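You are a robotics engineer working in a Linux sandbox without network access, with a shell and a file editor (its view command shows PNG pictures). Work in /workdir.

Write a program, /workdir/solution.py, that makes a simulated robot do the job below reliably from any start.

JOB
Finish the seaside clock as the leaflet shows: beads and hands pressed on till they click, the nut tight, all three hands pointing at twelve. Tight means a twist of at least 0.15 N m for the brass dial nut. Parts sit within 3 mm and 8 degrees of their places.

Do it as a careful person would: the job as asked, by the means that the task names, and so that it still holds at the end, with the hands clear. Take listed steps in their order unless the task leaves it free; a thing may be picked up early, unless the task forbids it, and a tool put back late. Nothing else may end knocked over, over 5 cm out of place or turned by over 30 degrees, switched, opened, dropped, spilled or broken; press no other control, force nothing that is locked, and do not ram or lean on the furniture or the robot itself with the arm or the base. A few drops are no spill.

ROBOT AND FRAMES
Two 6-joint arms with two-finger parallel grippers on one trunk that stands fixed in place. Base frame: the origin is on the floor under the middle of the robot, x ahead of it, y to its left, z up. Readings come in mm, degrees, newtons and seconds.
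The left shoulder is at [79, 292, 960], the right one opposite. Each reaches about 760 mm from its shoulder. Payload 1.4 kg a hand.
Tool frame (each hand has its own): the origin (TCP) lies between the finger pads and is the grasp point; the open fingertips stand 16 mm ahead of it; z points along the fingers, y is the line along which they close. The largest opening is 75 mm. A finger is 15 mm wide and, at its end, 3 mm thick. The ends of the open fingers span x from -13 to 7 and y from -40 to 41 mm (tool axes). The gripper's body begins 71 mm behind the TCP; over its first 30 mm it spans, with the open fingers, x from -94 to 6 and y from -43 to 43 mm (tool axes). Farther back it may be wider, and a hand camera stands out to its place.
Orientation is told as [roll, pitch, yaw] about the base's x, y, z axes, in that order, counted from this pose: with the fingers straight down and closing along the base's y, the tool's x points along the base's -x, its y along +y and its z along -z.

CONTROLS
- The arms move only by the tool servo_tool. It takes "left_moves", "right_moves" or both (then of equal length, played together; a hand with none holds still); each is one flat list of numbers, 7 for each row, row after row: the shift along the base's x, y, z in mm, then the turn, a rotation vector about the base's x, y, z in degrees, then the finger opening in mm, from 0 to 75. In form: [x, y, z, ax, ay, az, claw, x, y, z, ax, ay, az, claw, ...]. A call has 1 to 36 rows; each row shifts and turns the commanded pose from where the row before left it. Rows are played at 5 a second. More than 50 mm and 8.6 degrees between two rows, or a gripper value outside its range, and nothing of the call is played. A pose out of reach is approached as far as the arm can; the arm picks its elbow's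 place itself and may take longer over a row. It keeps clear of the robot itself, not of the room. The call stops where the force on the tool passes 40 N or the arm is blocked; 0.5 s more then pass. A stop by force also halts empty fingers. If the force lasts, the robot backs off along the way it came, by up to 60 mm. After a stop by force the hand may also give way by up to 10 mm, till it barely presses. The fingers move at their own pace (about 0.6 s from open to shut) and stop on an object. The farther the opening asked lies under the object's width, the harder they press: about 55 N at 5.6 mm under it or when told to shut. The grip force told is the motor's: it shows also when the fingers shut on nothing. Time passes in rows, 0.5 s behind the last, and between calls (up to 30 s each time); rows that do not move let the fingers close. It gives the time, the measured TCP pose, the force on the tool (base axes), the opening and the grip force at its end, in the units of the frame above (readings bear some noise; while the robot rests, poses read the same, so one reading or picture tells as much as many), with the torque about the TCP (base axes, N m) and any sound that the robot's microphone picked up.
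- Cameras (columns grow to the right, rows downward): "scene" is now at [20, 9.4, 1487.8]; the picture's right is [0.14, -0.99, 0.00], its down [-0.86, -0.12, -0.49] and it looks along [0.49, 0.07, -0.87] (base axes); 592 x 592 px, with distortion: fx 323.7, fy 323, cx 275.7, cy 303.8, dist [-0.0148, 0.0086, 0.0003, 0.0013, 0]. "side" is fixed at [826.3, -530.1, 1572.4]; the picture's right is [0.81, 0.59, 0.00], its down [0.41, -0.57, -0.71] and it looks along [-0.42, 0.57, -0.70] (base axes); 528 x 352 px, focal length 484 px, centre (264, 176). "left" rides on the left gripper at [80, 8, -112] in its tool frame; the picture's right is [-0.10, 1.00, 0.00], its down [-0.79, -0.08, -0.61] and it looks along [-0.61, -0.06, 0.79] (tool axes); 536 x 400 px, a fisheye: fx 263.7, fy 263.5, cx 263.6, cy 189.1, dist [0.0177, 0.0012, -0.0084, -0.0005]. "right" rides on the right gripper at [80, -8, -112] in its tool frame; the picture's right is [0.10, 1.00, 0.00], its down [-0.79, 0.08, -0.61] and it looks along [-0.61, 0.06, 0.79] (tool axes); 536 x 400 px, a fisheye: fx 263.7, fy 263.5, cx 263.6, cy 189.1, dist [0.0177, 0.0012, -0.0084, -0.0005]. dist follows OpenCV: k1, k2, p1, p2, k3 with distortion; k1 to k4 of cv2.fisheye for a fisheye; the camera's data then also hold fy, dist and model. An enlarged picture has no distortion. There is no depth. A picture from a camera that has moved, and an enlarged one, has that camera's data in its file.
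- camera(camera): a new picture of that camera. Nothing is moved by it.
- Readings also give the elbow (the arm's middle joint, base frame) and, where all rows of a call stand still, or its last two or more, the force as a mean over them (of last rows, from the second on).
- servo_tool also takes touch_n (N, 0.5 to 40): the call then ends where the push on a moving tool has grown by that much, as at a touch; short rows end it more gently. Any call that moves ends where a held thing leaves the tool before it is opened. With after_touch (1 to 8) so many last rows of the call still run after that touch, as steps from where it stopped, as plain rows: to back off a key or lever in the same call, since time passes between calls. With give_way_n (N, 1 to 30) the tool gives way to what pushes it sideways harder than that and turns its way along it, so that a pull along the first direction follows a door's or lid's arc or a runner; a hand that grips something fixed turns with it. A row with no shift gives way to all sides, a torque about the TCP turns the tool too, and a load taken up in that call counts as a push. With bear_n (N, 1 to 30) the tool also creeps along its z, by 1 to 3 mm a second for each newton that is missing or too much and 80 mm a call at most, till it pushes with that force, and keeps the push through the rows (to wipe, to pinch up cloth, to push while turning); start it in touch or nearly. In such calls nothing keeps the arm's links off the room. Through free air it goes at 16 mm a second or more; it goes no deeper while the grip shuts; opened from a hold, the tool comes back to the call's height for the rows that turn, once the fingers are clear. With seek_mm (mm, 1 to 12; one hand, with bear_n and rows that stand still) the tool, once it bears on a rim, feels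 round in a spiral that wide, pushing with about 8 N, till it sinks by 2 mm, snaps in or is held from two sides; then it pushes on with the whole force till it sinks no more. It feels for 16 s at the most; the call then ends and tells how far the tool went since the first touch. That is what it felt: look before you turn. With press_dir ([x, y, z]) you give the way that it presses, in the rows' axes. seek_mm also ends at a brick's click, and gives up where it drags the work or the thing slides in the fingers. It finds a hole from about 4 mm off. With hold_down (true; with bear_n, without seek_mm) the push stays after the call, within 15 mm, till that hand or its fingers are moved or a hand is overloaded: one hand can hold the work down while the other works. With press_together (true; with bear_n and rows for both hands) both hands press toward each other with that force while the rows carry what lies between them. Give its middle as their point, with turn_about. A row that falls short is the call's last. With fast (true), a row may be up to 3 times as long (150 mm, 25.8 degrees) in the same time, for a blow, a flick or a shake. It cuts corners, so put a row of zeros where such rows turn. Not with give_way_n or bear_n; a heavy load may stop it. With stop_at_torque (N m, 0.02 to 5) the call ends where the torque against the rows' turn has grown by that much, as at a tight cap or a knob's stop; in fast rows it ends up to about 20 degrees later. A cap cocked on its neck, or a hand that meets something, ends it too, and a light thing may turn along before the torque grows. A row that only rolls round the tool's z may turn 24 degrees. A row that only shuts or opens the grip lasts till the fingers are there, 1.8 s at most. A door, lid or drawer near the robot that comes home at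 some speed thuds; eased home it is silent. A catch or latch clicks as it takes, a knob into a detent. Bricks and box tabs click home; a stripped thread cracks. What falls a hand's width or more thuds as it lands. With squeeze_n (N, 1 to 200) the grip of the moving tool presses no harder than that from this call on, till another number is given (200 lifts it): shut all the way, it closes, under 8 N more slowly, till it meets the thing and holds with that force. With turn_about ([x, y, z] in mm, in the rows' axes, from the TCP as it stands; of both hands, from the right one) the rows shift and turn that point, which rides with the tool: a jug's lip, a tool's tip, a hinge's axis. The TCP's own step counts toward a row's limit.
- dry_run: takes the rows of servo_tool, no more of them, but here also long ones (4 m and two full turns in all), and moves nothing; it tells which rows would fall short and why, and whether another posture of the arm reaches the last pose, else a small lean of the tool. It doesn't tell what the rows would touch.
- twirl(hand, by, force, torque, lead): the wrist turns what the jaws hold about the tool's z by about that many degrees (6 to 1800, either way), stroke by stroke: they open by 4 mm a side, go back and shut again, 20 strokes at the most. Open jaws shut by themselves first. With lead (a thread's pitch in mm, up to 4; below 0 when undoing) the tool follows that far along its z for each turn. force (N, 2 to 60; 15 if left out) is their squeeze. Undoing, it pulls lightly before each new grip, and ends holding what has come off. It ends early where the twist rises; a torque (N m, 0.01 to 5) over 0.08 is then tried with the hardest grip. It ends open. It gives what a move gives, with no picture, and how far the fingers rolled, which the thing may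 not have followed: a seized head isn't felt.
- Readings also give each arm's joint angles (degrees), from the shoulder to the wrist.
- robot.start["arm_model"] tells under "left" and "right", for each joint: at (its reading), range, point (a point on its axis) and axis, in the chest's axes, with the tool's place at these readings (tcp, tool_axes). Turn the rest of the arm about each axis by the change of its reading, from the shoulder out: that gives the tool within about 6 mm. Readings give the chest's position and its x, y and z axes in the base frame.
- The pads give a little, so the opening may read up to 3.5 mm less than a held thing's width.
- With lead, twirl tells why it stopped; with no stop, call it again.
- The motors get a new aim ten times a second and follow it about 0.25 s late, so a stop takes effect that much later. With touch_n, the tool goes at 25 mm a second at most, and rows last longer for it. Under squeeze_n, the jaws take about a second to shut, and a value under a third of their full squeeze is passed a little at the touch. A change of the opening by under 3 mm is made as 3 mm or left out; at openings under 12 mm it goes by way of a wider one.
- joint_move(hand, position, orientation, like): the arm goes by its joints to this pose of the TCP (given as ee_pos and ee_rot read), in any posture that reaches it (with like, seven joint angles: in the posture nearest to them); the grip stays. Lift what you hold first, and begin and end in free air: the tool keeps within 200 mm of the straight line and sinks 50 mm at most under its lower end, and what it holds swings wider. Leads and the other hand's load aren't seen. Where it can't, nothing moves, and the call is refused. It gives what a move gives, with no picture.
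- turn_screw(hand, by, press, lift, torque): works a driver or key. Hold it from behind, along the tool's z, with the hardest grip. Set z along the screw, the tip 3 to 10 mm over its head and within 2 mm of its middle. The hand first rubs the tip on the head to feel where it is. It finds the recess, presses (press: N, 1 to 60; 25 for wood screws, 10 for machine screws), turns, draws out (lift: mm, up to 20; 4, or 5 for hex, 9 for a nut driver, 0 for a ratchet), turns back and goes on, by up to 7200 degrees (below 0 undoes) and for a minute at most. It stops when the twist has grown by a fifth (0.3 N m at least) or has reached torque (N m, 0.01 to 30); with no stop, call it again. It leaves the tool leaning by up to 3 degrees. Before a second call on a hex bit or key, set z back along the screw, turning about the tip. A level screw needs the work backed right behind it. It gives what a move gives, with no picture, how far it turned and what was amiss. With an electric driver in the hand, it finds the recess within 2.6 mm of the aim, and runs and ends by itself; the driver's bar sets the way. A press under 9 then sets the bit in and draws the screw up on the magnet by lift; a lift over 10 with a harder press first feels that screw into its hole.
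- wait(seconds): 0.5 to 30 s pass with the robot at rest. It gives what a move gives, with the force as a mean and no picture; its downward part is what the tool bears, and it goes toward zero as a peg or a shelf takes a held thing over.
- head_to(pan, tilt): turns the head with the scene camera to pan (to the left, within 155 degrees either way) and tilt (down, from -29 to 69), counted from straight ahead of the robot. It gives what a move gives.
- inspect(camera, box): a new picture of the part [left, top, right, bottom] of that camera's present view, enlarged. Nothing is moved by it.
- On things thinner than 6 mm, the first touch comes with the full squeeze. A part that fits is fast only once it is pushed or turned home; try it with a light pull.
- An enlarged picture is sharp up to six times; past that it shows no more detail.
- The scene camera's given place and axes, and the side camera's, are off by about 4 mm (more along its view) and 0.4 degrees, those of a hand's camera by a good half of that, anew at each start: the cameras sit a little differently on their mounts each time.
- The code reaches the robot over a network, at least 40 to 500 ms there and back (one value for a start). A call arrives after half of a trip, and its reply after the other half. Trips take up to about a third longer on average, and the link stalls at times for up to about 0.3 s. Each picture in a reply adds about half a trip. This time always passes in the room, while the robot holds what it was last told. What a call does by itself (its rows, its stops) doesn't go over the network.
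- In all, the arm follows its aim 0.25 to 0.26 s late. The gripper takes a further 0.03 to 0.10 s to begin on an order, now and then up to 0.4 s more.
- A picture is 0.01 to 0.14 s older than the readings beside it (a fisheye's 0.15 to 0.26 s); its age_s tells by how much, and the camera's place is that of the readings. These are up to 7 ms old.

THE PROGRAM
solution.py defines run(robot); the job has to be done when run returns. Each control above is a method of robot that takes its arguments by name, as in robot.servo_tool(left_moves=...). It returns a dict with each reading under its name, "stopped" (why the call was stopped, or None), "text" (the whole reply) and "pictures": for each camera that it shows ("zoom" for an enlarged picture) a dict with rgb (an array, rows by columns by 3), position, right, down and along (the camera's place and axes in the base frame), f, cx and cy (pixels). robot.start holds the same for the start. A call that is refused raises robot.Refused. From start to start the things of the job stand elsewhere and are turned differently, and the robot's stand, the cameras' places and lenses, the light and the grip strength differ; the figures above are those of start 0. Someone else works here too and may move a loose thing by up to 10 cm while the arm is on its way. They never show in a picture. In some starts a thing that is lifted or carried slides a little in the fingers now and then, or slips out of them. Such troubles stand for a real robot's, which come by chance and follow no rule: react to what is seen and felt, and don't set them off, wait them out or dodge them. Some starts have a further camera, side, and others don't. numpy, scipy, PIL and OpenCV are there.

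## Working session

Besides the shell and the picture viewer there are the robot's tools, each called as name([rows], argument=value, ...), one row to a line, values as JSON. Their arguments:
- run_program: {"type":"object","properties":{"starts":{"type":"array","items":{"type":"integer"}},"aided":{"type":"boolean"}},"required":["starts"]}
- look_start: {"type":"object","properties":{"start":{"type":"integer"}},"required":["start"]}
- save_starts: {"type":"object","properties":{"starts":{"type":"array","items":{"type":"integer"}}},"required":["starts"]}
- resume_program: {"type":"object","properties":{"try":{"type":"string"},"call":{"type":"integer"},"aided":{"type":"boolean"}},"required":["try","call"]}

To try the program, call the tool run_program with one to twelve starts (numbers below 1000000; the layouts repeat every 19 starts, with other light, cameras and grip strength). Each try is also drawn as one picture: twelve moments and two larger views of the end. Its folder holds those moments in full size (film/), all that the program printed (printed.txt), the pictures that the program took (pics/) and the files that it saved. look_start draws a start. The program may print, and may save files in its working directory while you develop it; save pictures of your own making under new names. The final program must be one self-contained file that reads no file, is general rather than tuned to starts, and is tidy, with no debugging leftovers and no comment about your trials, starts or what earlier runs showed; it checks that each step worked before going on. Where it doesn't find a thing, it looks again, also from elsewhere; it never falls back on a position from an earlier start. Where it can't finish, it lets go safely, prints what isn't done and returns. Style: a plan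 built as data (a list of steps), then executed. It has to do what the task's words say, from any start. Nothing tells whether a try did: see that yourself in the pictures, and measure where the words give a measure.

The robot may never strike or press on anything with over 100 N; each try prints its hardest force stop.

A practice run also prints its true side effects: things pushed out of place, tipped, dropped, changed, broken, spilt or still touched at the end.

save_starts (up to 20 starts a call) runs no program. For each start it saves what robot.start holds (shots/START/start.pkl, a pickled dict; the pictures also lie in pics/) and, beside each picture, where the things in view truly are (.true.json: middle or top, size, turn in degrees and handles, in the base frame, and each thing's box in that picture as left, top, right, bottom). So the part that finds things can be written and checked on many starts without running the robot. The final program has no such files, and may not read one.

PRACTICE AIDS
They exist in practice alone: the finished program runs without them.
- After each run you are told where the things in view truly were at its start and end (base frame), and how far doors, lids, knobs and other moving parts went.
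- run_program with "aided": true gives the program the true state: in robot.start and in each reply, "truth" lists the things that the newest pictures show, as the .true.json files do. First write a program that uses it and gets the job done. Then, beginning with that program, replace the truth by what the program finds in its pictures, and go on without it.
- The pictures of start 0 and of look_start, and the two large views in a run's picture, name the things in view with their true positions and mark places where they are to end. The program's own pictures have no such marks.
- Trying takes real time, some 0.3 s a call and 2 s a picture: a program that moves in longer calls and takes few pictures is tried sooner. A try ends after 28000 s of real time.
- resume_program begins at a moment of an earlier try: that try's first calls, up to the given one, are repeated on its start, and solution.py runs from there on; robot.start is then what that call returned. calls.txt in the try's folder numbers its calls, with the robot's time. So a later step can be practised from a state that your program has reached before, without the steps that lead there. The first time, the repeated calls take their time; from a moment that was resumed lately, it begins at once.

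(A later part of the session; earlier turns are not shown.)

```bash
cd /workdir && ls && wc -l src/* && cat build.sh && cat src/e_arm.py
```

```text
S.py
S_old.py
armdata.pkl
base0.py
build.sh
cal0.pkl
cal15.pkl
cal4.pkl
col.pkl
dev.py
e1.py
e2.py
e3.py
e4.py
ed.py
exp2.py
exp_drop.py
exp_hands.py
exp_near.py
exp_noise.py
exp_reach.py
exp_run.py
lint.py
o1.txt
o2.txt
pics
press_024.pkl
press_031.pkl
reg.py
runs
sheet.py
shots
sm.sh
solution.py
src
src_018
src_020
src_022
src_024
src_031
start0
t1.py
t10.py
t11.py
t12.py
t13.py
t14.py
t15.py
t16.py
t17.py
t2.py
t3.py
t30.py
t31.py
t32.py
t33.py
t34.py
t35.py
t36.py
t37.py
t38.py
t39.py
t4.py
t40.py
t41.py
t42.py
t43.py
t44.py
t5.py
t6.py
t7.py
t8.py
t9.py
v.py
   162 src/a_geom.py
    62 src/b_view.py
   162 src/c_edges.py
   193 src/d_dial.py
   190 src/d_parts.py
   346 src/e_arm.py
   160 src/f_bench.py
   243 src/g_plan.py
   570 src/h_job.py
    61 src/x_exp.py
  2149 total
cat src/[a-h]_*.py > S.py; cat S.py src/x_exp.py ${1:-exp_run.py} > solution.py; python3 -c "import ast;ast.parse(open('solution.py').read())"

# ------------------------------------------------------------------- arms

TIP_CORNER = np.array([6.3, 1.5, 15.3])
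FINGER_END = np.array([[7, 0, 14.5], [6.5, 0, 15.6], [5.5, 0, 16], [-4, 0, 16], [-5.5, 0, 15.3], [-35, 0, -10]])
# Cuts through a finger: z, x of its back and its thickness.
FINGER_CUTS = np.array([[-71, -90, 35], [-27, -52, 15], [-12, -36, 8], [15.3, -5, 3]])
TRAVEL_Z = 835.0


def finger_cut(z, side, opening, count=2):
    """Points on the inner and outer face of a finger, in the tool's frame."""
    back, thickness = (np.interp(z, FINGER_CUTS[:, 0], column) for column in FINGER_CUTS.T[1:])
    return [(x, side * (opening / 2 + y), z) for x in np.linspace(back, 6.5, count) for y in (0, thickness)]


def tool_heading(hand, T):
    """The heading of a tool pose, counted so that it does not jump within the wrist's range."""
    outward = radial(hand, T[:3, 3])[0]
    return outward + wrap(heading_of(T[:3, 1]) - 90 - outward)


def tool_tilt(axes):
    return float(np.degrees(np.arcsin(-axes[2, 0])))


def aloft(T):
    """A tool pose, raised to the height of travel; near the robot's base also moved away from that."""
    return shifted(T, (UP + [np.interp(T[0, 3], [230, 290], [0.6, 0]), 0, 0]) * max(TRAVEL_Z - T[2, 3], 0))


def jacobian(hand, q, point):
    """mm and degrees that a tool point moves for each degree of each joint."""
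    frames = chain(hand, q)
    at = apply(frames[-1], point)
    axes = [F[:3, :3] @ a for F, a in zip(frames, JOINT_AXES)]
    return np.array([np.r_[np.radians(np.cross(a, at - F[:3, 3])), a] for a, F in zip(axes, frames)]).T


class Link:
    """The robot, its newest readings and what it has heard."""

    def __init__(self, robot):
        self.robot, self.readings, self.heard = robot, robot.start, ""
        self.lenses = {name: View(p) for name, p in robot.start["pictures"].items()}

    def call(self, control, **arguments):
        try:
            reply = getattr(self.robot, control)(**arguments)
        except self.robot.Refused as refusal:
            raise Stopped(f"{control} was refused: {refusal}") from refusal
        self.heard += reply.get("heard") or ""
        if control == "servo_tool":
            self.readings = reply
        return reply

    def wide(self, camera):
        return View(self.call("camera", camera=camera)["pictures"][camera])

    def enlarge(self, camera, T, point, radius):
        """An enlarged picture of a ball round a point, from a camera whose pose is T."""
        lens = self.lenses[camera]
        h, w = lens.rgb.shape[:2]
        half = np.clip(lens.f[0] * np.arctan(radius / np.linalg.norm(point - T[:3, 3])), 30, 135)
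        u, v = np.clip(lens.project(point, T), half, [w - half, h - half])
        box = [int(u - half), int(v - half), int(u + half), int(v + half)]
        return View(self.call("inspect", camera=camera, box=box)["pictures"]["zoom"])


class Arm:
    """One arm: where it truly is, learnt from pictures of the dial, and how to get it somewhere."""

    PLAY = np.array([0.2, 0.03, 0.0, 0.0, 0.05, 0.05])
    STICTION = np.array([0.18, 0.7, 0.3, 0.18, 0.25, 0.25])
    JITTER = np.array([0.1, 0.12, 0.14, 0.15, 0.1, 0.1])
    STIFFNESS = np.array([80.0, 80.0, 80.0, 10.0, 10.0, 10.0])
    # joint offsets, shift of the foot, shift and turn of the hand, sag of the shoulder
    SPREAD = np.array([2.0] * 6 + [10.0, 10.0, 4.0] + [2.0] * 3 + [0.3] * 3 + [0.5])
    # doubt about a pose sighted on the dial, before and after that may have been nudged
    SIGHTED = np.array([0.7, 0.7, 0.7, 0.15, 0.15, 0.15])
    WITH_DRIFT = np.array([3.0, 3.0, 0.7, 0.15, 0.15, 0.7])

    def __init__(self, link, hand):
        self.link, self.hand = link, hand
        self.q = joints_for(hand, self._read())[0]
        self.links, self.lead, self.stiction = self.q.copy(), np.zeros(6), self.STICTION.copy()
        self.mount = inverse(self._read()) @ link.lenses[hand].T
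        self.claw = min(self.opening, 75.0)
        self.errors, self.sightings, self.last_miss = np.zeros(len(self.SPREAD)), [], None
        self.sag, self.failed_poses = np.zeros(6), []

    def reading(self, name):
        return self.link.readings[f"{self.hand}_{name}"]

    def _read(self):
        R = Rotation.from_euler("xyz", self.reading("ee_rot"), degrees=True).as_matrix()
        return pose(self.reading("ee_pos"), R @ TOOL_DOWN)

    def _model(self, q, errors):
        sag = np.array([0, errors[15] * np.sin(np.radians(q[1])), 0, 0, 0, 0])
        T = forward(self.hand, q + errors[:6] + sag) @ pose(errors[9:12], turn(errors[12:15]))
        return shifted(T, errors[6:9])

    def tool_at(self, q):
        T = self._model(q, self.errors)
        if self.last_miss is None:
            return T
        where, miss = self.last_miss
        return stepped(T, miss * np.exp(-np.sum((T[:3, 3] - where) ** 2) / 150.0 ** 2))

    @property
    def tool(self):
        return self.tool_at(self.links)

    @property
    def camera(self):
        return self.tool @ self.mount

    @property
    def opening(self):
        return self.reading("grip_width")

    def joints_to(self, goal, rounds=4):
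        """The joint readings at which the tool truly has this pose, and the spare length of the arm."""
        aim = goal
        for _ in range(rounds):
            q = joints_for(self.hand, aim)[0]
            aim = (goal @ inverse(self.tool_at(q))) @ forward(self.hand, q)
        return joints_for(self.hand, aim)

    def learn(self, T, doubt):
        """Take in a true pose of the tool."""
        def misfit(errors):
            rows = [difference(seen, self._model(q, errors)) / scale for q, seen, scale in self.sightings]
            return np.concatenate(rows + [errors / self.SPREAD])

        if all(np.abs(self.links - q).max() > 8 for q, _, _ in self.sightings):
            self.sightings.append((self.links.copy(), T, doubt))
            self.errors = least_squares(misfit, self.errors, loss="soft_l1", x_scale=self.SPREAD, max_nfev=6).x
        self.last_miss = T[:3, 3], difference(T, self._model(self.links, self.errors))

    def correct(self, shift):
        """Take in that the tool is by so much beside where it was thought to be."""
        T = shifted(self.tool, shift)
        self.last_miss = T[:3, 3], difference(T, self._model(self.links, self.errors))

    def look(self, point, radius):
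        view = self.link.enlarge(self.hand, self.camera, point, radius)
        view.T = self.camera
        for side in (-1, 1):
            cuts = [view.project(finger_cut(z, side, self.opening), self.mount) for z in FINGER_CUTS[:, 0]]
            view.blinds += [np.vstack(pair) for pair in zip(cuts, cuts[1:])]
        return view

    def sight(self, dial, settled=True):
        """Find the hand's true pose from the dial's print; once the arm is known, a wide miss is the dial's move."""
        camera = dial.locate(self.look(dial.centre, DIAL_RADIUS + 15))
        if camera is None:
            return False
        on_dial = inverse(dial.T) @ camera @ inverse(self.mount)
        told = self._model(self.links, self.errors) @ inverse(on_dial)
        drift = difference(told, dial.T)
        if settled and (np.hypot(*drift[:2]) > 8 or abs(drift[5]) > 2):
            dial.T = stepped(dial.T, drift * [1, 1, 0, 0, 0, 1])
        self.learn(dial.T @ on_dial, self.WITH_DRIFT if settled else self.SIGHTED)
        return True

    def _tip_ray(self, view, side, opening):
        """The line of sight, in the tool's frame, that grazes a fingertip."""
        Z, Y = np.meshgrid(np.arange(28, -4, -0.1), side * (opening / 2 + np.arange(-9, 14, 0.1)), indexing="ij")
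        grid = np.stack([np.full(Z.shape, TIP_CORNER[0]), Y, Z], -1)
        shade = blur(view.sample(grid, T=self.mount).max(-1), 1.5)
        limit = (np.percentile(shade[-40:], 15) + np.median(shade[:80])) / 2
        labels, _ = ndimage.label(ndimage.binary_opening(shade < limit, iterations=3))
        finger = labels == np.argmax(np.bincount(labels[-1], minlength=2)[1:]) + 1
        rows = np.flatnonzero(finger.any(1))
        if len(rows) < 20:
            return None
        return unit(grid[rows[0], int(round(np.flatnonzero(finger[rows[12]]).mean()))] - self.mount[:3, 3])

    def measure_mount(self):
        """Find where the camera sits relative to the fingertips."""
        rays, tips = [], []
        for claw in (72, 20, 60, 35, 66, 46):
            opening = self.grip(claw, rows=3)
            view = self.look(apply(self.tool, [5, 0, 12]), opening / 2 + 16)
            for side in (-1, 1):
                ray = self._tip_ray(view, side, opening)
                if ray is not None:
                    rays.append(ray)
                    tips.append(TIP_CORNER * [1, side, 1] + [0, side * opening / 2, 0])
            if len(rays) >= 6:
                fit = least_squares(lambda eye: np.cross(rays, tips - eye).ravel(), self.mount[:3, 3],
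                                    loss="cauchy", f_scale=0.2)
                if np.sum(np.linalg.norm(fit.fun.reshape(-1, 3), axis=1) < 0.3) >= 5:
                    self.mount[:3, 3] = fit.x
                    return
        raise Trouble(f"the {self.hand} camera does not show the fingertips")

    # Motion. The command leads the motors by their stiction or load, and the motors lead the links by their play.

    def follow(self):
        """Take in the newest readings; gives how far the motors went."""
        q = joints_for(self.hand, self._read())[0]
        moved, self.q = q - self.q, q
        self.links = np.clip(self.links, q - self.PLAY, q + self.PLAY)
        return moved

    def _send(self, legs, speed, rest=1, **options):
        """Change the joints' command leg by leg; the last leg is a straight line of the tool."""
        command, steps = self.q + self.lead, []
        for leg in legs:
            first, command = forward(self.hand, command), command + leg
            whole = difference(forward(self.hand, command), first)
            count = int(np.ceil(max(np.linalg.norm(whole[:3]) / speed, np.linalg.norm(whole[3:]) / 6.0, 1e-3)))
            steps += [whole / count] * count
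        steps += [np.zeros(6)] * rest
        self.lead = self.lead + np.sum(legs, 0)
        for k in range(0, len(steps), 36):
            rows = [float(x) for step in steps[k:k + 36] for x in (*step, self.claw)]
            reply = self.link.call("servo_tool", **{f"{self.hand}_moves": rows}, **options)
            self.lead = self.lead - self.follow()
            stop = reply["stopped"] or next((key for key in reply if "out of reach" in key), None)
            if stop:
                self.lead = np.zeros(6)
                if "left the tool" in stop:
                    raise Trouble(f"the part slipped from the {self.hand} hand")
                raise Stopped(f"the {self.hand} arm was stopped: {stop}")

    def drive(self, change, speed=30.0, touching=False, **options):
        """Turn the links by so much, and keep the other joints still."""
        way = np.sign(change)
        play = way * self.PLAY - (self.q - self.links)
        way_of_motor = np.where(way == 0, np.sign(play) * (np.abs(play) > 0.12), way)
        take_up = play * (way_of_motor != 0) + way_of_motor * self.stiction - self.lead
        reversed_ = way_of_motor * self.lead < -0.3 * self.stiction
        self._send([take_up + change] if np.abs(change).max() < 3 else [take_up, change], speed, **options)
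        if touching:
            return
        excess = (self.lead - way_of_motor * self.stiction) * (way_of_motor != 0)
        if np.abs(change).max() > 5:
            self.lead = np.clip(self.lead - excess, -self.stiction, self.stiction)
        else:
            wider = np.clip(self.stiction + 0.25 * way_of_motor * excess * reversed_,
                            0.5 * self.STICTION, 2.0 * self.STICTION)
            self.lead = self.lead - 0.6 * excess + way_of_motor * (wider - self.stiction)
            self.stiction, self.sag = wider, self.sag + 0.6 * excess

    def move(self, goal, **options):
        change = self.joints_to(goal)[0] - self.links
        self.drive(np.where(np.abs(change) > 0.1, change, 0.0), **options)

    def load_lead(self, q, point, force):
        """How far the command has to lead the joints for a push straight down at a tool point."""
        return np.degrees(-np.degrees(jacobian(self.hand, q, point)[2]) / 1000 * force / self.STIFFNESS)

    def trace(self, poses, point=np.zeros(3), force=0.0, speed=30.0, **options):
        """Lead the tool through a row of poses in one go, pushing down at a tool point all the while."""
        links, command, legs = self.links, self.q + self.lead, []
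        slack = command - links - self.load_lead(links, point, force)
        for T in poses:
            goal = self.joints_to(T)[0]
            slack = np.where(np.abs(goal - links) > 0.1, np.sign(goal - links) * (self.PLAY + self.stiction), slack)
            links = goal
            legs.append(links + slack + self.load_lead(links, point, force) - command)
            command = command + legs[-1]
        self._send(legs, speed, **options)
        if not force:
            self.lead = np.clip(slack, -self.stiction, self.stiction)

    def _route(self, *goals, higher=0.0):
        """Poses that lead up, across and down through the goals and that the robot says it can follow, or None."""
        ends = [shifted(aloft(T), higher * UP) for T in (self.tool, goals[0])]
        across = [aloft(self.tool_at(q)) for q in np.linspace(*(self.joints_to(T)[0] for T in ends), 4)[1:-1]]
        for detour in (np.zeros(3), [30, 0, 10], [60, 0, 50]):
            route = [ends[0], *(shifted(T, detour) for T in across), ends[1], *goals]
            aims = [forward(self.hand, q) for q in [self.q + self.lead] + [self.joints_to(T)[0] for T in route]]
            rows = [float(x) for a, b in zip(aims, aims[1:]) for x in (*difference(b, a), self.claw)]
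            if "fall short" not in self.link.call("dry_run", **{f"{self.hand}_moves": rows})["text"]:
                return route
        self.failed_poses.append(goals[-1])
        return None

    def can_travel(self, *goals):
        return self._route(*goals) is not None

    def travel(self, goal, higher=0.0):
        route = self._route(goal, higher=higher)
        if route is None:
            raise Trouble(f"the {self.hand} arm finds no way")
        try:
            self.trace(route)
        except Stopped:
            self.failed_poses.append(goal)
            raise

    def sinking(self, point):
        """How a tool point moves for each mm that the shoulder alone lowers it, and the degrees that this takes."""
        way = jacobian(self.hand, self.links, point)[:3, 1]
        return way / -way[2], 1 / -way[2]

    def settle(self, goal, point, within=0.4, height=0.6, slant=-UP, tries=10):
        """Bring a tool point near its place in the goal pose, stirring as few joints as will do.

        Tells whether it got there. An arm that something holds up goes slack rather than push ever harder.
        """
        W = np.diag(1 / np.array([within, within, height, 1.5, 1.5, 1.5]))
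        W[:2, 2] = slant[:2] / within
        sag = self.sag
        for attempt in range(tries + 1):
            now = self.tool
            miss = W @ np.r_[apply(goal, point) - apply(now, point), difference(goal, now)[3:]]
            if max(np.hypot(*miss[:2]), abs(miss[2]), np.linalg.norm(miss[3:])) < 1 + 0.05 * attempt:
                return True
            if np.any(np.abs(self.sag - sag) > 1 + self.STICTION):
                self.lead, self.sag = self.lead + self.sag - sag, sag
                self.press(point, 0)
                return False
            if attempt == tries:
                return False
            J, best = W @ jacobian(self.hand, self.links, point), (np.inf,)
            for mask in range(1, 64):
                used = [j for j in range(6) if mask >> j & 1]
                change = np.zeros(6)
                change[used] = np.linalg.solve(J[:, used].T @ J[:, used] + 0.1 * np.eye(len(used)), J[:, used].T @ miss)
                doubt = (change != 0) * (self.JITTER + 0.1 * self.stiction + 0.5 * self.PLAY)
                cost = np.sum((miss - J @ change) ** 2) + np.sum((J * doubt) ** 2)
                if cost < best[0]:
                    best = cost, change
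            self.drive(best[1], speed=10.0)

    def sink(self, point, depth):
        """Lower a tool point with the shoulder alone, onto whatever lies under it."""
        self.drive(np.eye(6)[1] * self.sinking(point)[1] * depth, speed=2.5, touching=True)

    def press(self, point, force, rest=2):
        """Push straight down at a tool point that already bears on something; no force lets the arm go slack."""
        lead = self.load_lead(self.links, point, force)
        lead += np.sign(lead) * self.stiction * (np.abs(lead) > 0.1)
        self._send([lead - self.lead], 15.0, rest)

    def grip(self, opening, rows=1, **options):
        """Set the fingers; gives the opening that they reach."""
        self.claw = float(opening)
        self._send([], 1.0, rows, **options)
        return self.opening
```

```bash
cd /workdir && cat src/x_exp.py exp_run.py exp_noise.py exp_reach.py; cat src/a_geom.py
```

```text
# ---- dev logging
import pickle,time,traceback,json
np.set_printoptions(suppress=True,linewidth=220,precision=1)
LOG=[];OUT=open('log.txt','w');J=[None];NC=[0];DEPTH=[0];CAP=[1900]
def say(*a): print(' '*DEPTH[0]+' '.join(str(x) for x in a),file=OUT,flush=True)
def keep(tag,v,**k):
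    LOG.append(dict(tag=tag,n=NC[0],view=dict(v.__dict__,rgb=cv2.imencode('.jpg',np.ascontiguousarray(v.rgb),[1,93,cv2.IMWRITE_JPEG_SAMPLING_FACTOR,cv2.IMWRITE_JPEG_SAMPLING_FACTOR_444])[1]),**k))
def dump():
    for k in range(0,len(LOG),250): pickle.dump(LOG[k:k+250],open('log%d.pkl'%(k//250),'wb'))
def ps(p):
    if p is None: return 'None'
    return '%s s%.2f lean%.0f hd%.0f %s'%(p.kind.name,p.score,lean_of(p),heading_of(p.T[:3,2] if p.kind.shape.round else p.T[:3,0]),p.T[:3,3])
def hook(cls,name,after=None,before=None):
    f=getattr(cls,name) if cls else globals()[name]
    def g(*a,**k):
        b=before(*a,**k) if before else None
        DEPTH[0]+=1
        try: r=f(*a,**k)
        finally: DEPTH[0]-=1
        try:
            if after: after(r,b,*a,**k)
        except RuntimeError: raise
        except Exception: say('HOOKERR',name,traceback.format_exc()[-200:])
        return r
    if cls: setattr(cls,name,g)
    else: globals()[name]=g
def _call(r,b,link,c,**k):
    NC[0]+=1
    if NC[0]>CAP[0]: raise RuntimeError('cap')
    if r.get('heard'): say('HEARD',r['heard'])
    if r.get('stopped'): say('STOPPED',r['stopped'])
hook(Link,'call',_call)
hook(Arm,'look',lambda r,b,a,*x:keep('look',r,tool=a.tool,hand=a.hand))
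hook(Job,'scene_view',lambda r,b,j,p,rad:keep('tile',r,P=p,frame=j.bench.frame,dial=j.dial.T))
hook(Arm,'sight',lambda r,b,a,d,*x,**k:say('sight',len(LOG)-1,r,difference(a.tool,b[0]),'' if d.T is b[1] else 'DIAL MOVED %s'%difference(d.T,b[1])),lambda a,d,*x,**k:(a.tool,d.T))
hook(Arm,'settle',lambda r,b,a,g,p,**k:say('settle',r,NC[0]-b[0],apply(a.tool,p)-apply(g,p),'HELD UP' if a.sag is b[1] and not r else 'sag %.1f'%np.max(np.abs(a.sag-b[1])-a.STICTION)),lambda a,*x,**k:(NC[0],a.sag))
def _refit(r,b,j,p,doubt,reach):
    for e in LOG[b:]: e.update(kind=r.kind.name,T=r.T,T0=p.T)
    say('refit',b,'%.2f'%r.score,difference(r.T,p.T),'tool',(inverse(j.arm.tool)@r.T)[:3,3],'w',j.arm.opening)
hook(Job,'refit',_refit,lambda *a:len(LOG))
def _exam(r,b,j,p):
    LOG[b].update(kind=(r or p).kind.name,T=(r or p).T,T0=p.T,frame=j.bench.frame,dial=j.dial.T); say('examine',b,ps(p),'->',ps(r))
hook(Job,'examine',_exam,lambda *a:len(LOG))
def _press(r,b,a,p,F,**k):
    j=J[0]; say('press',F,apply(inverse(j.dial.T),apply(a.tool,p))-j.step.post.foot,a.link.readings.get(a.hand+'_mean force'))
hook(Arm,'press',_press)
hook(Job,'on_post',lambda r,b,j,s:say('on_post',None if r is None else difference(inverse(j.dial.T)@r.T,s.pose)))
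hook(Job,'find',lambda r,b,j,s:say('find',ps(r)))
hook(Bench,'note',lambda r,b,be,parts,eye,sure=False:say('note',' '.join('%s%.2f%s'%(p.kind.name[0],p.score,'' if lean_of(p)<10 else '/%d'%lean_of(p)) for p in be.loose)) if len(parts)!=1 else 0)
hook(None,'way_to_fetch',lambda r,b,*a:say('way NONE') if r[1] is None else say('way',r[0].arm.hand,'cost %.1f'%r[0].cost,'hd %.0f tilt %d pinch %s'%tuple(r[0].grip),'direct' if r[0].goal is not None else 'RELAY to '+r[1].hand,'%.1fs'%(time.process_time()-b)),lambda *a:time.process_time())
for n in ('put_down','thread','drag','screw','recover','peer_at'):
    if hasattr(Job,n): hook(Job,n,None,lambda j,*a,n=n:say(n.upper(),'call',NC[0]))
def state(j,k):
    st=dict(k=k,arms=[{x:y for x,y in a.__dict__.items() if x!='link'} for a in j.arms],arm=j.arms.index(j.arm) if j.arm else None,dial=j.dial.T,scene=j.scene,err=j.scene_error,frame=j.bench.frame,
      loose=[(KINDS.index(p.kind),p.T,p.score) for p in j.bench.loose],fitted=[(KINDS.index(p.kind),p.T,p.score) for p in j.bench.fitted])
    pickle.dump(st,open('state%d.pkl'%NC[0],'wb'))
hook(Arm,'correct',lambda r,b,a,sh:say('correct',sh[2].round(1)) if sh[2] else 0)
hook(Job,'calibrate',lambda r,b,j:say('errors',j.arm.hand,j.arm.errors,'dial',j.dial.centre))
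SIGHTS=[]
hook(Arm,'learn',lambda r,b,a,T,d:(SIGHTS.append((a.hand,a.links.copy(),T,a.lead.copy())),pickle.dump(SIGHTS,open('sights.pkl','wb'))))

def _logged(name):
    f=getattr(Job,name)
    def g(j,*a):
        J[0]=j
        if name=='carry_out': j.step=a[0]; say('=====',a[0],'AGAIN' if a[1] else '','call',NC[0],'t',j.link.readings['time_s'])
        try: return f(j,*a)
        except Trouble as e:
            say('TROUBLE',name,str(e)[:150],'| call',NC[0],'pic',len(LOG)-1,'|',' '.join(x.name for x in traceback.extract_tb(e.__traceback__) if x.name!='g')); raise
    setattr(Job,name,g)
for n in ('prepare','carry_out','recover'): _logged(n)
def _off(r,b,j,p,span):
    if not p.kind.shape.round:
        LOG[-1].update(kind=p.kind.name,T=r.T,T0=p.T,dial=j.dial.T); say('blade',len(LOG)-1,'held' if j.load else 'FINAL','off12 %.1f'%wrap(heading_of(r.T[:,0])-j.dial.heading),'in tool %.1f'%np.degrees(np.arcsin(as_held(r,j.arm.tool).T[1,0])),'change',difference(r.T,p.T)[3:])
hook(Job,'with_blade',_off)
hook(Job,'check_load',lambda r,b,j,**k:say('load',r,difference(inverse(j.dial.T)@j.carried.T,j.step.pose)[:3],'' if j.load.kind.shape.round else '%.1f'%wrap(heading_of(j.carried.T[:,0])-j.dial.heading)))
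hook(None,'way_to_rest',lambda r,b,a,be,l,t:say('rest %.1f'%r.cost,r.grip and 'hd %.0f tilt %d lean %.0f'%(*r.grip[:2],angle_between(r.grip.axes@l.T[:3,2],UP)),r.goal))
hook(None,'way_to_drag',lambda r,b,*a:say('dragway %.1f'%r.cost,r.grip))
hook(Job,'stroke',lambda r,b,*a:say('twist',r) if r else 0)
_run=run
def run(robot):
  try: _run(robot)
  except Exception: say(traceback.format_exc()); print('CRASH',traceback.format_exc()[-200:])
  finally: say('END call',NC[0],'cpu %.0f'%time.process_time()); dump()
def _run(robot):
    j=Job(robot); J[0]=j; arm=j.arms[1]; R=[]
    def rec(k): R.append((k,arm._read(),arm.reading('joint angles'),arm.reading('elbow')))
    for k,q in enumerate(([-5,35,60,50,25,52],[-20,10,100,70,0,0],[0,42,40,40,-10,-20])):
        arm.drive(np.array(q,float)-arm.links)
        for n in range(14):
            arm.drive(np.array([0,0,0,0,0,1.0])); rec(k)
        for n in range(3):
            arm.grip(70); rec(k+10)
    pickle.dump(R,open('noise.pkl','wb'))
def _dr(r,b,a,ch,**k):
    with np.printoptions(precision=2): say('drive',ch,'moved',a.q-b[0],'lead',a.lead,'sag',a.sag-b[1])
hook(Arm,'drive',_dr,lambda a,*x,**k:(a.q,a.sag))
def _run(robot):
    j=Job(robot); J[0]=j; j.step=PLAN[13]; j.prepare(); say('GO')
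    part=Part(NUT,j.dial.T@PLAN[13].pose,0)
    _,arm,grip,sweep=widest_stroke(j.arms,j.bench,part); j.use(arm); arm.claw=60
    say(arm.hand,grip,sweep,arm.joints_to(grip.on(part)))
    say(robot.dry_run(**{arm.hand+'_moves':[0,0,0,0,0,0,50]})['text'])
    say(robot.dry_run(**{arm.hand+'_moves':[900,0,0,0,0,0,50]})['text'])
    arm.travel(shifted(grip.on(part),6*UP)); say(j.link.readings['text'])
    part=part._replace(T=shifted(part.T,8*UP))
    for k in range(9):
        j.sight()
        arm.settle(grip.on(part),grip.point,within=1,height=.8,tries=6); say('stiction',arm.stiction.round(2).tolist())
        arm.trace(j.turned(np.arange(3,sweep+1,3)))
        headings=np.linspace(tool_heading(arm.hand,arm.tool),grip.heading,12)
        arm.trace([shifted(grip._replace(heading=h).on(part),2*UP) for h in headings])
    j.withdraw(); j.use(None)
"""Finishes the seaside clock: beads, collar, nut and hands, in the order of the leaflet."""
import itertools
from collections import namedtuple
from contextlib import suppress
from functools import cached_property, lru_cache

import cv2
import numpy as np
from scipy import ndimage
from scipy.optimize import least_squares
from scipy.spatial.transform import Rotation

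UP = np.array([0.0, 0.0, 1.0])
TOOL_DOWN = np.diag([-1.0, 1.0, -1.0])
HANDS = ("left", "right")


class Trouble(Exception):
    """A step went otherwise than planned."""


class Stopped(Trouble):
    """The robot ended a move early."""


# ---------------------------------------------------------------- geometry

def turn(vector):
    """Rotation matrix of a rotation vector in degrees."""
    return Rotation.from_rotvec(np.radians(vector)).as_matrix()


def turn_vector(matrix):
    return np.degrees(Rotation.from_matrix(matrix).as_rotvec())


def unit(v):
    return np.asarray(v, float) / max(np.linalg.norm(v), 1e-9)


def wrap(angle):
    return (angle + 180.0) % 360.0 - 180.0


def heading_of(v):
    return float(np.degrees(np.arctan2(v[1], v[0])))


def level(heading):
    return np.array([np.cos(np.radians(heading)), np.sin(np.radians(heading)), 0.0])


def angle_between(a, b):
    return float(np.degrees(np.arccos(np.clip(unit(a) @ unit(b), -1, 1))))


def attitude(heading, tilt):
    """Tool axes with the fingers leaning from straight down by tilt toward heading."""
    return turn([0, 0, heading]) @ turn([0, -tilt, 0]) @ TOOL_DOWN


def swing(a, b):
    """The shortest turn that brings one direction onto another."""
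    return turn(unit(np.cross(a, b) + [1e-6, 0, 0]) * angle_between(a, b))


def circle(count):
    angles = np.arange(count) * 2 * np.pi / count
    return np.stack([np.cos(angles), np.sin(angles), 0 * angles], -1)


def level_distance(a, b):
    return np.linalg.norm((np.asarray(a) - b)[..., :2], axis=-1)


def level_grid(xs, ys, z):
    X, Y = np.meshgrid(xs, ys, indexing="ij")
    return np.stack([X, Y, np.full(X.shape, float(z))], -1)


def pose(position, axes=np.eye(3)):
    T = np.eye(4)
    T[:3, :3], T[:3, 3] = axes, position
    return T


def pinned(point, local, axes):
    """The pose with these axes whose local point lies at the given one."""
    return pose(point - axes @ local, axes)


def inverse(T):
    return pose(-T[:3, :3].T @ T[:3, 3], T[:3, :3].T)


def apply(T, points):
    return np.asarray(points, float) @ T[:3, :3].T + T[:3, 3]


def shifted(T, shift):
    return pose(T[:3, 3] + shift, T[:3, :3])


def difference(goal, now):
    """Shift and rotation vector that lead from one pose to another."""
    return np.r_[goal[:3, 3] - now[:3, 3], turn_vector(goal[:3, :3] @ now[:3, :3].T)]


def stepped(T, step):
    return pose(T[:3, 3] + step[:3], turn(step[3:]) @ T[:3, :3])


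# -------------------------------------------------------------- kinematics

SHOULDER = {"left": np.array([60.0, 300.0, 960.0]), "right": np.array([60.0, -300.0, 960.0])}
LINKS = np.array([[0, 0, 0], [20, 0, 0], [0, 0, 264], [245, 0, 60], [0, 0, -74], [0, 0, 0]], float)
JOINT_AXES = np.array([[0, 0, 1], [0, 1, 0], [0, 1, 0], [0, 1, 0], [1, 0, 0], [0, 0, 1]], float)
JOINT_ZERO = np.array([0, 0, 90, 90, 0, 0], float)
JOINT_LOW = np.array([-148, -88, 2, -88, -88, -118], float)
JOINT_HIGH = np.array([148, 118, 175, 88, 88, 118], float)
FLANGE = pose([-44, 0, -166.3], TOOL_DOWN)


def chain(hand, q):
    """Frames of the six joints and of the tool."""
    T, frames = pose(SHOULDER[hand]), []
    for link, R in zip(LINKS, turn(JOINT_AXES * (q - JOINT_ZERO)[:, None])):
        T = T @ pose(link, R)
        frames.append(T)
    return frames + [T @ FLANGE]


def forward(hand, q):
    return chain(hand, q)[-1]


def joints_for(hand, T):
    """Elbow-up joint angles for a tool pose, and by how many mm the arm is longer than needed."""
    wrist = T @ inverse(FLANGE)
    centre = wrist[:3, 3] - SHOULDER[hand]
    yaw = heading_of(centre)
    back = turn([0, 0, -yaw])
    centre, R = back @ centre, back @ wrist[:3, :3]
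    pitch = np.arctan2(R[0, 2], R[2, 2])
    side = -np.arcsin(np.clip(R[1, 2], -1, 1))
    roll = np.arctan2(R[1, 0], R[1, 1])
    x = centre[0] - LINKS[4, 2] * np.sin(pitch) - LINKS[1, 0]
    z = centre[2] - LINKS[4, 2] * np.cos(pitch)
    upper, fore, span = LINKS[2, 2], np.linalg.norm(LINKS[3]), np.hypot(x, z)
    bend = np.arccos(np.clip((span ** 2 - upper ** 2 - fore ** 2) / (2 * upper * fore), -1, 1))
    shoulder = np.arctan2(x, z) - np.arctan2(fore * np.sin(bend), upper + fore * np.cos(bend))
    elbow = bend - np.arctan2(LINKS[3, 0], LINKS[3, 2])
    q = np.degrees([0, shoulder, elbow, pitch - shoulder - elbow, side, roll]) + JOINT_ZERO
    q[0] = yaw
    return q, upper + fore - span


def radial(hand, point):
    """Heading and level distance of a point from an arm's foot."""
    d = np.asarray(point)[:2] - SHOULDER[hand][:2]
    return heading_of(d), float(np.linalg.norm(d))
```

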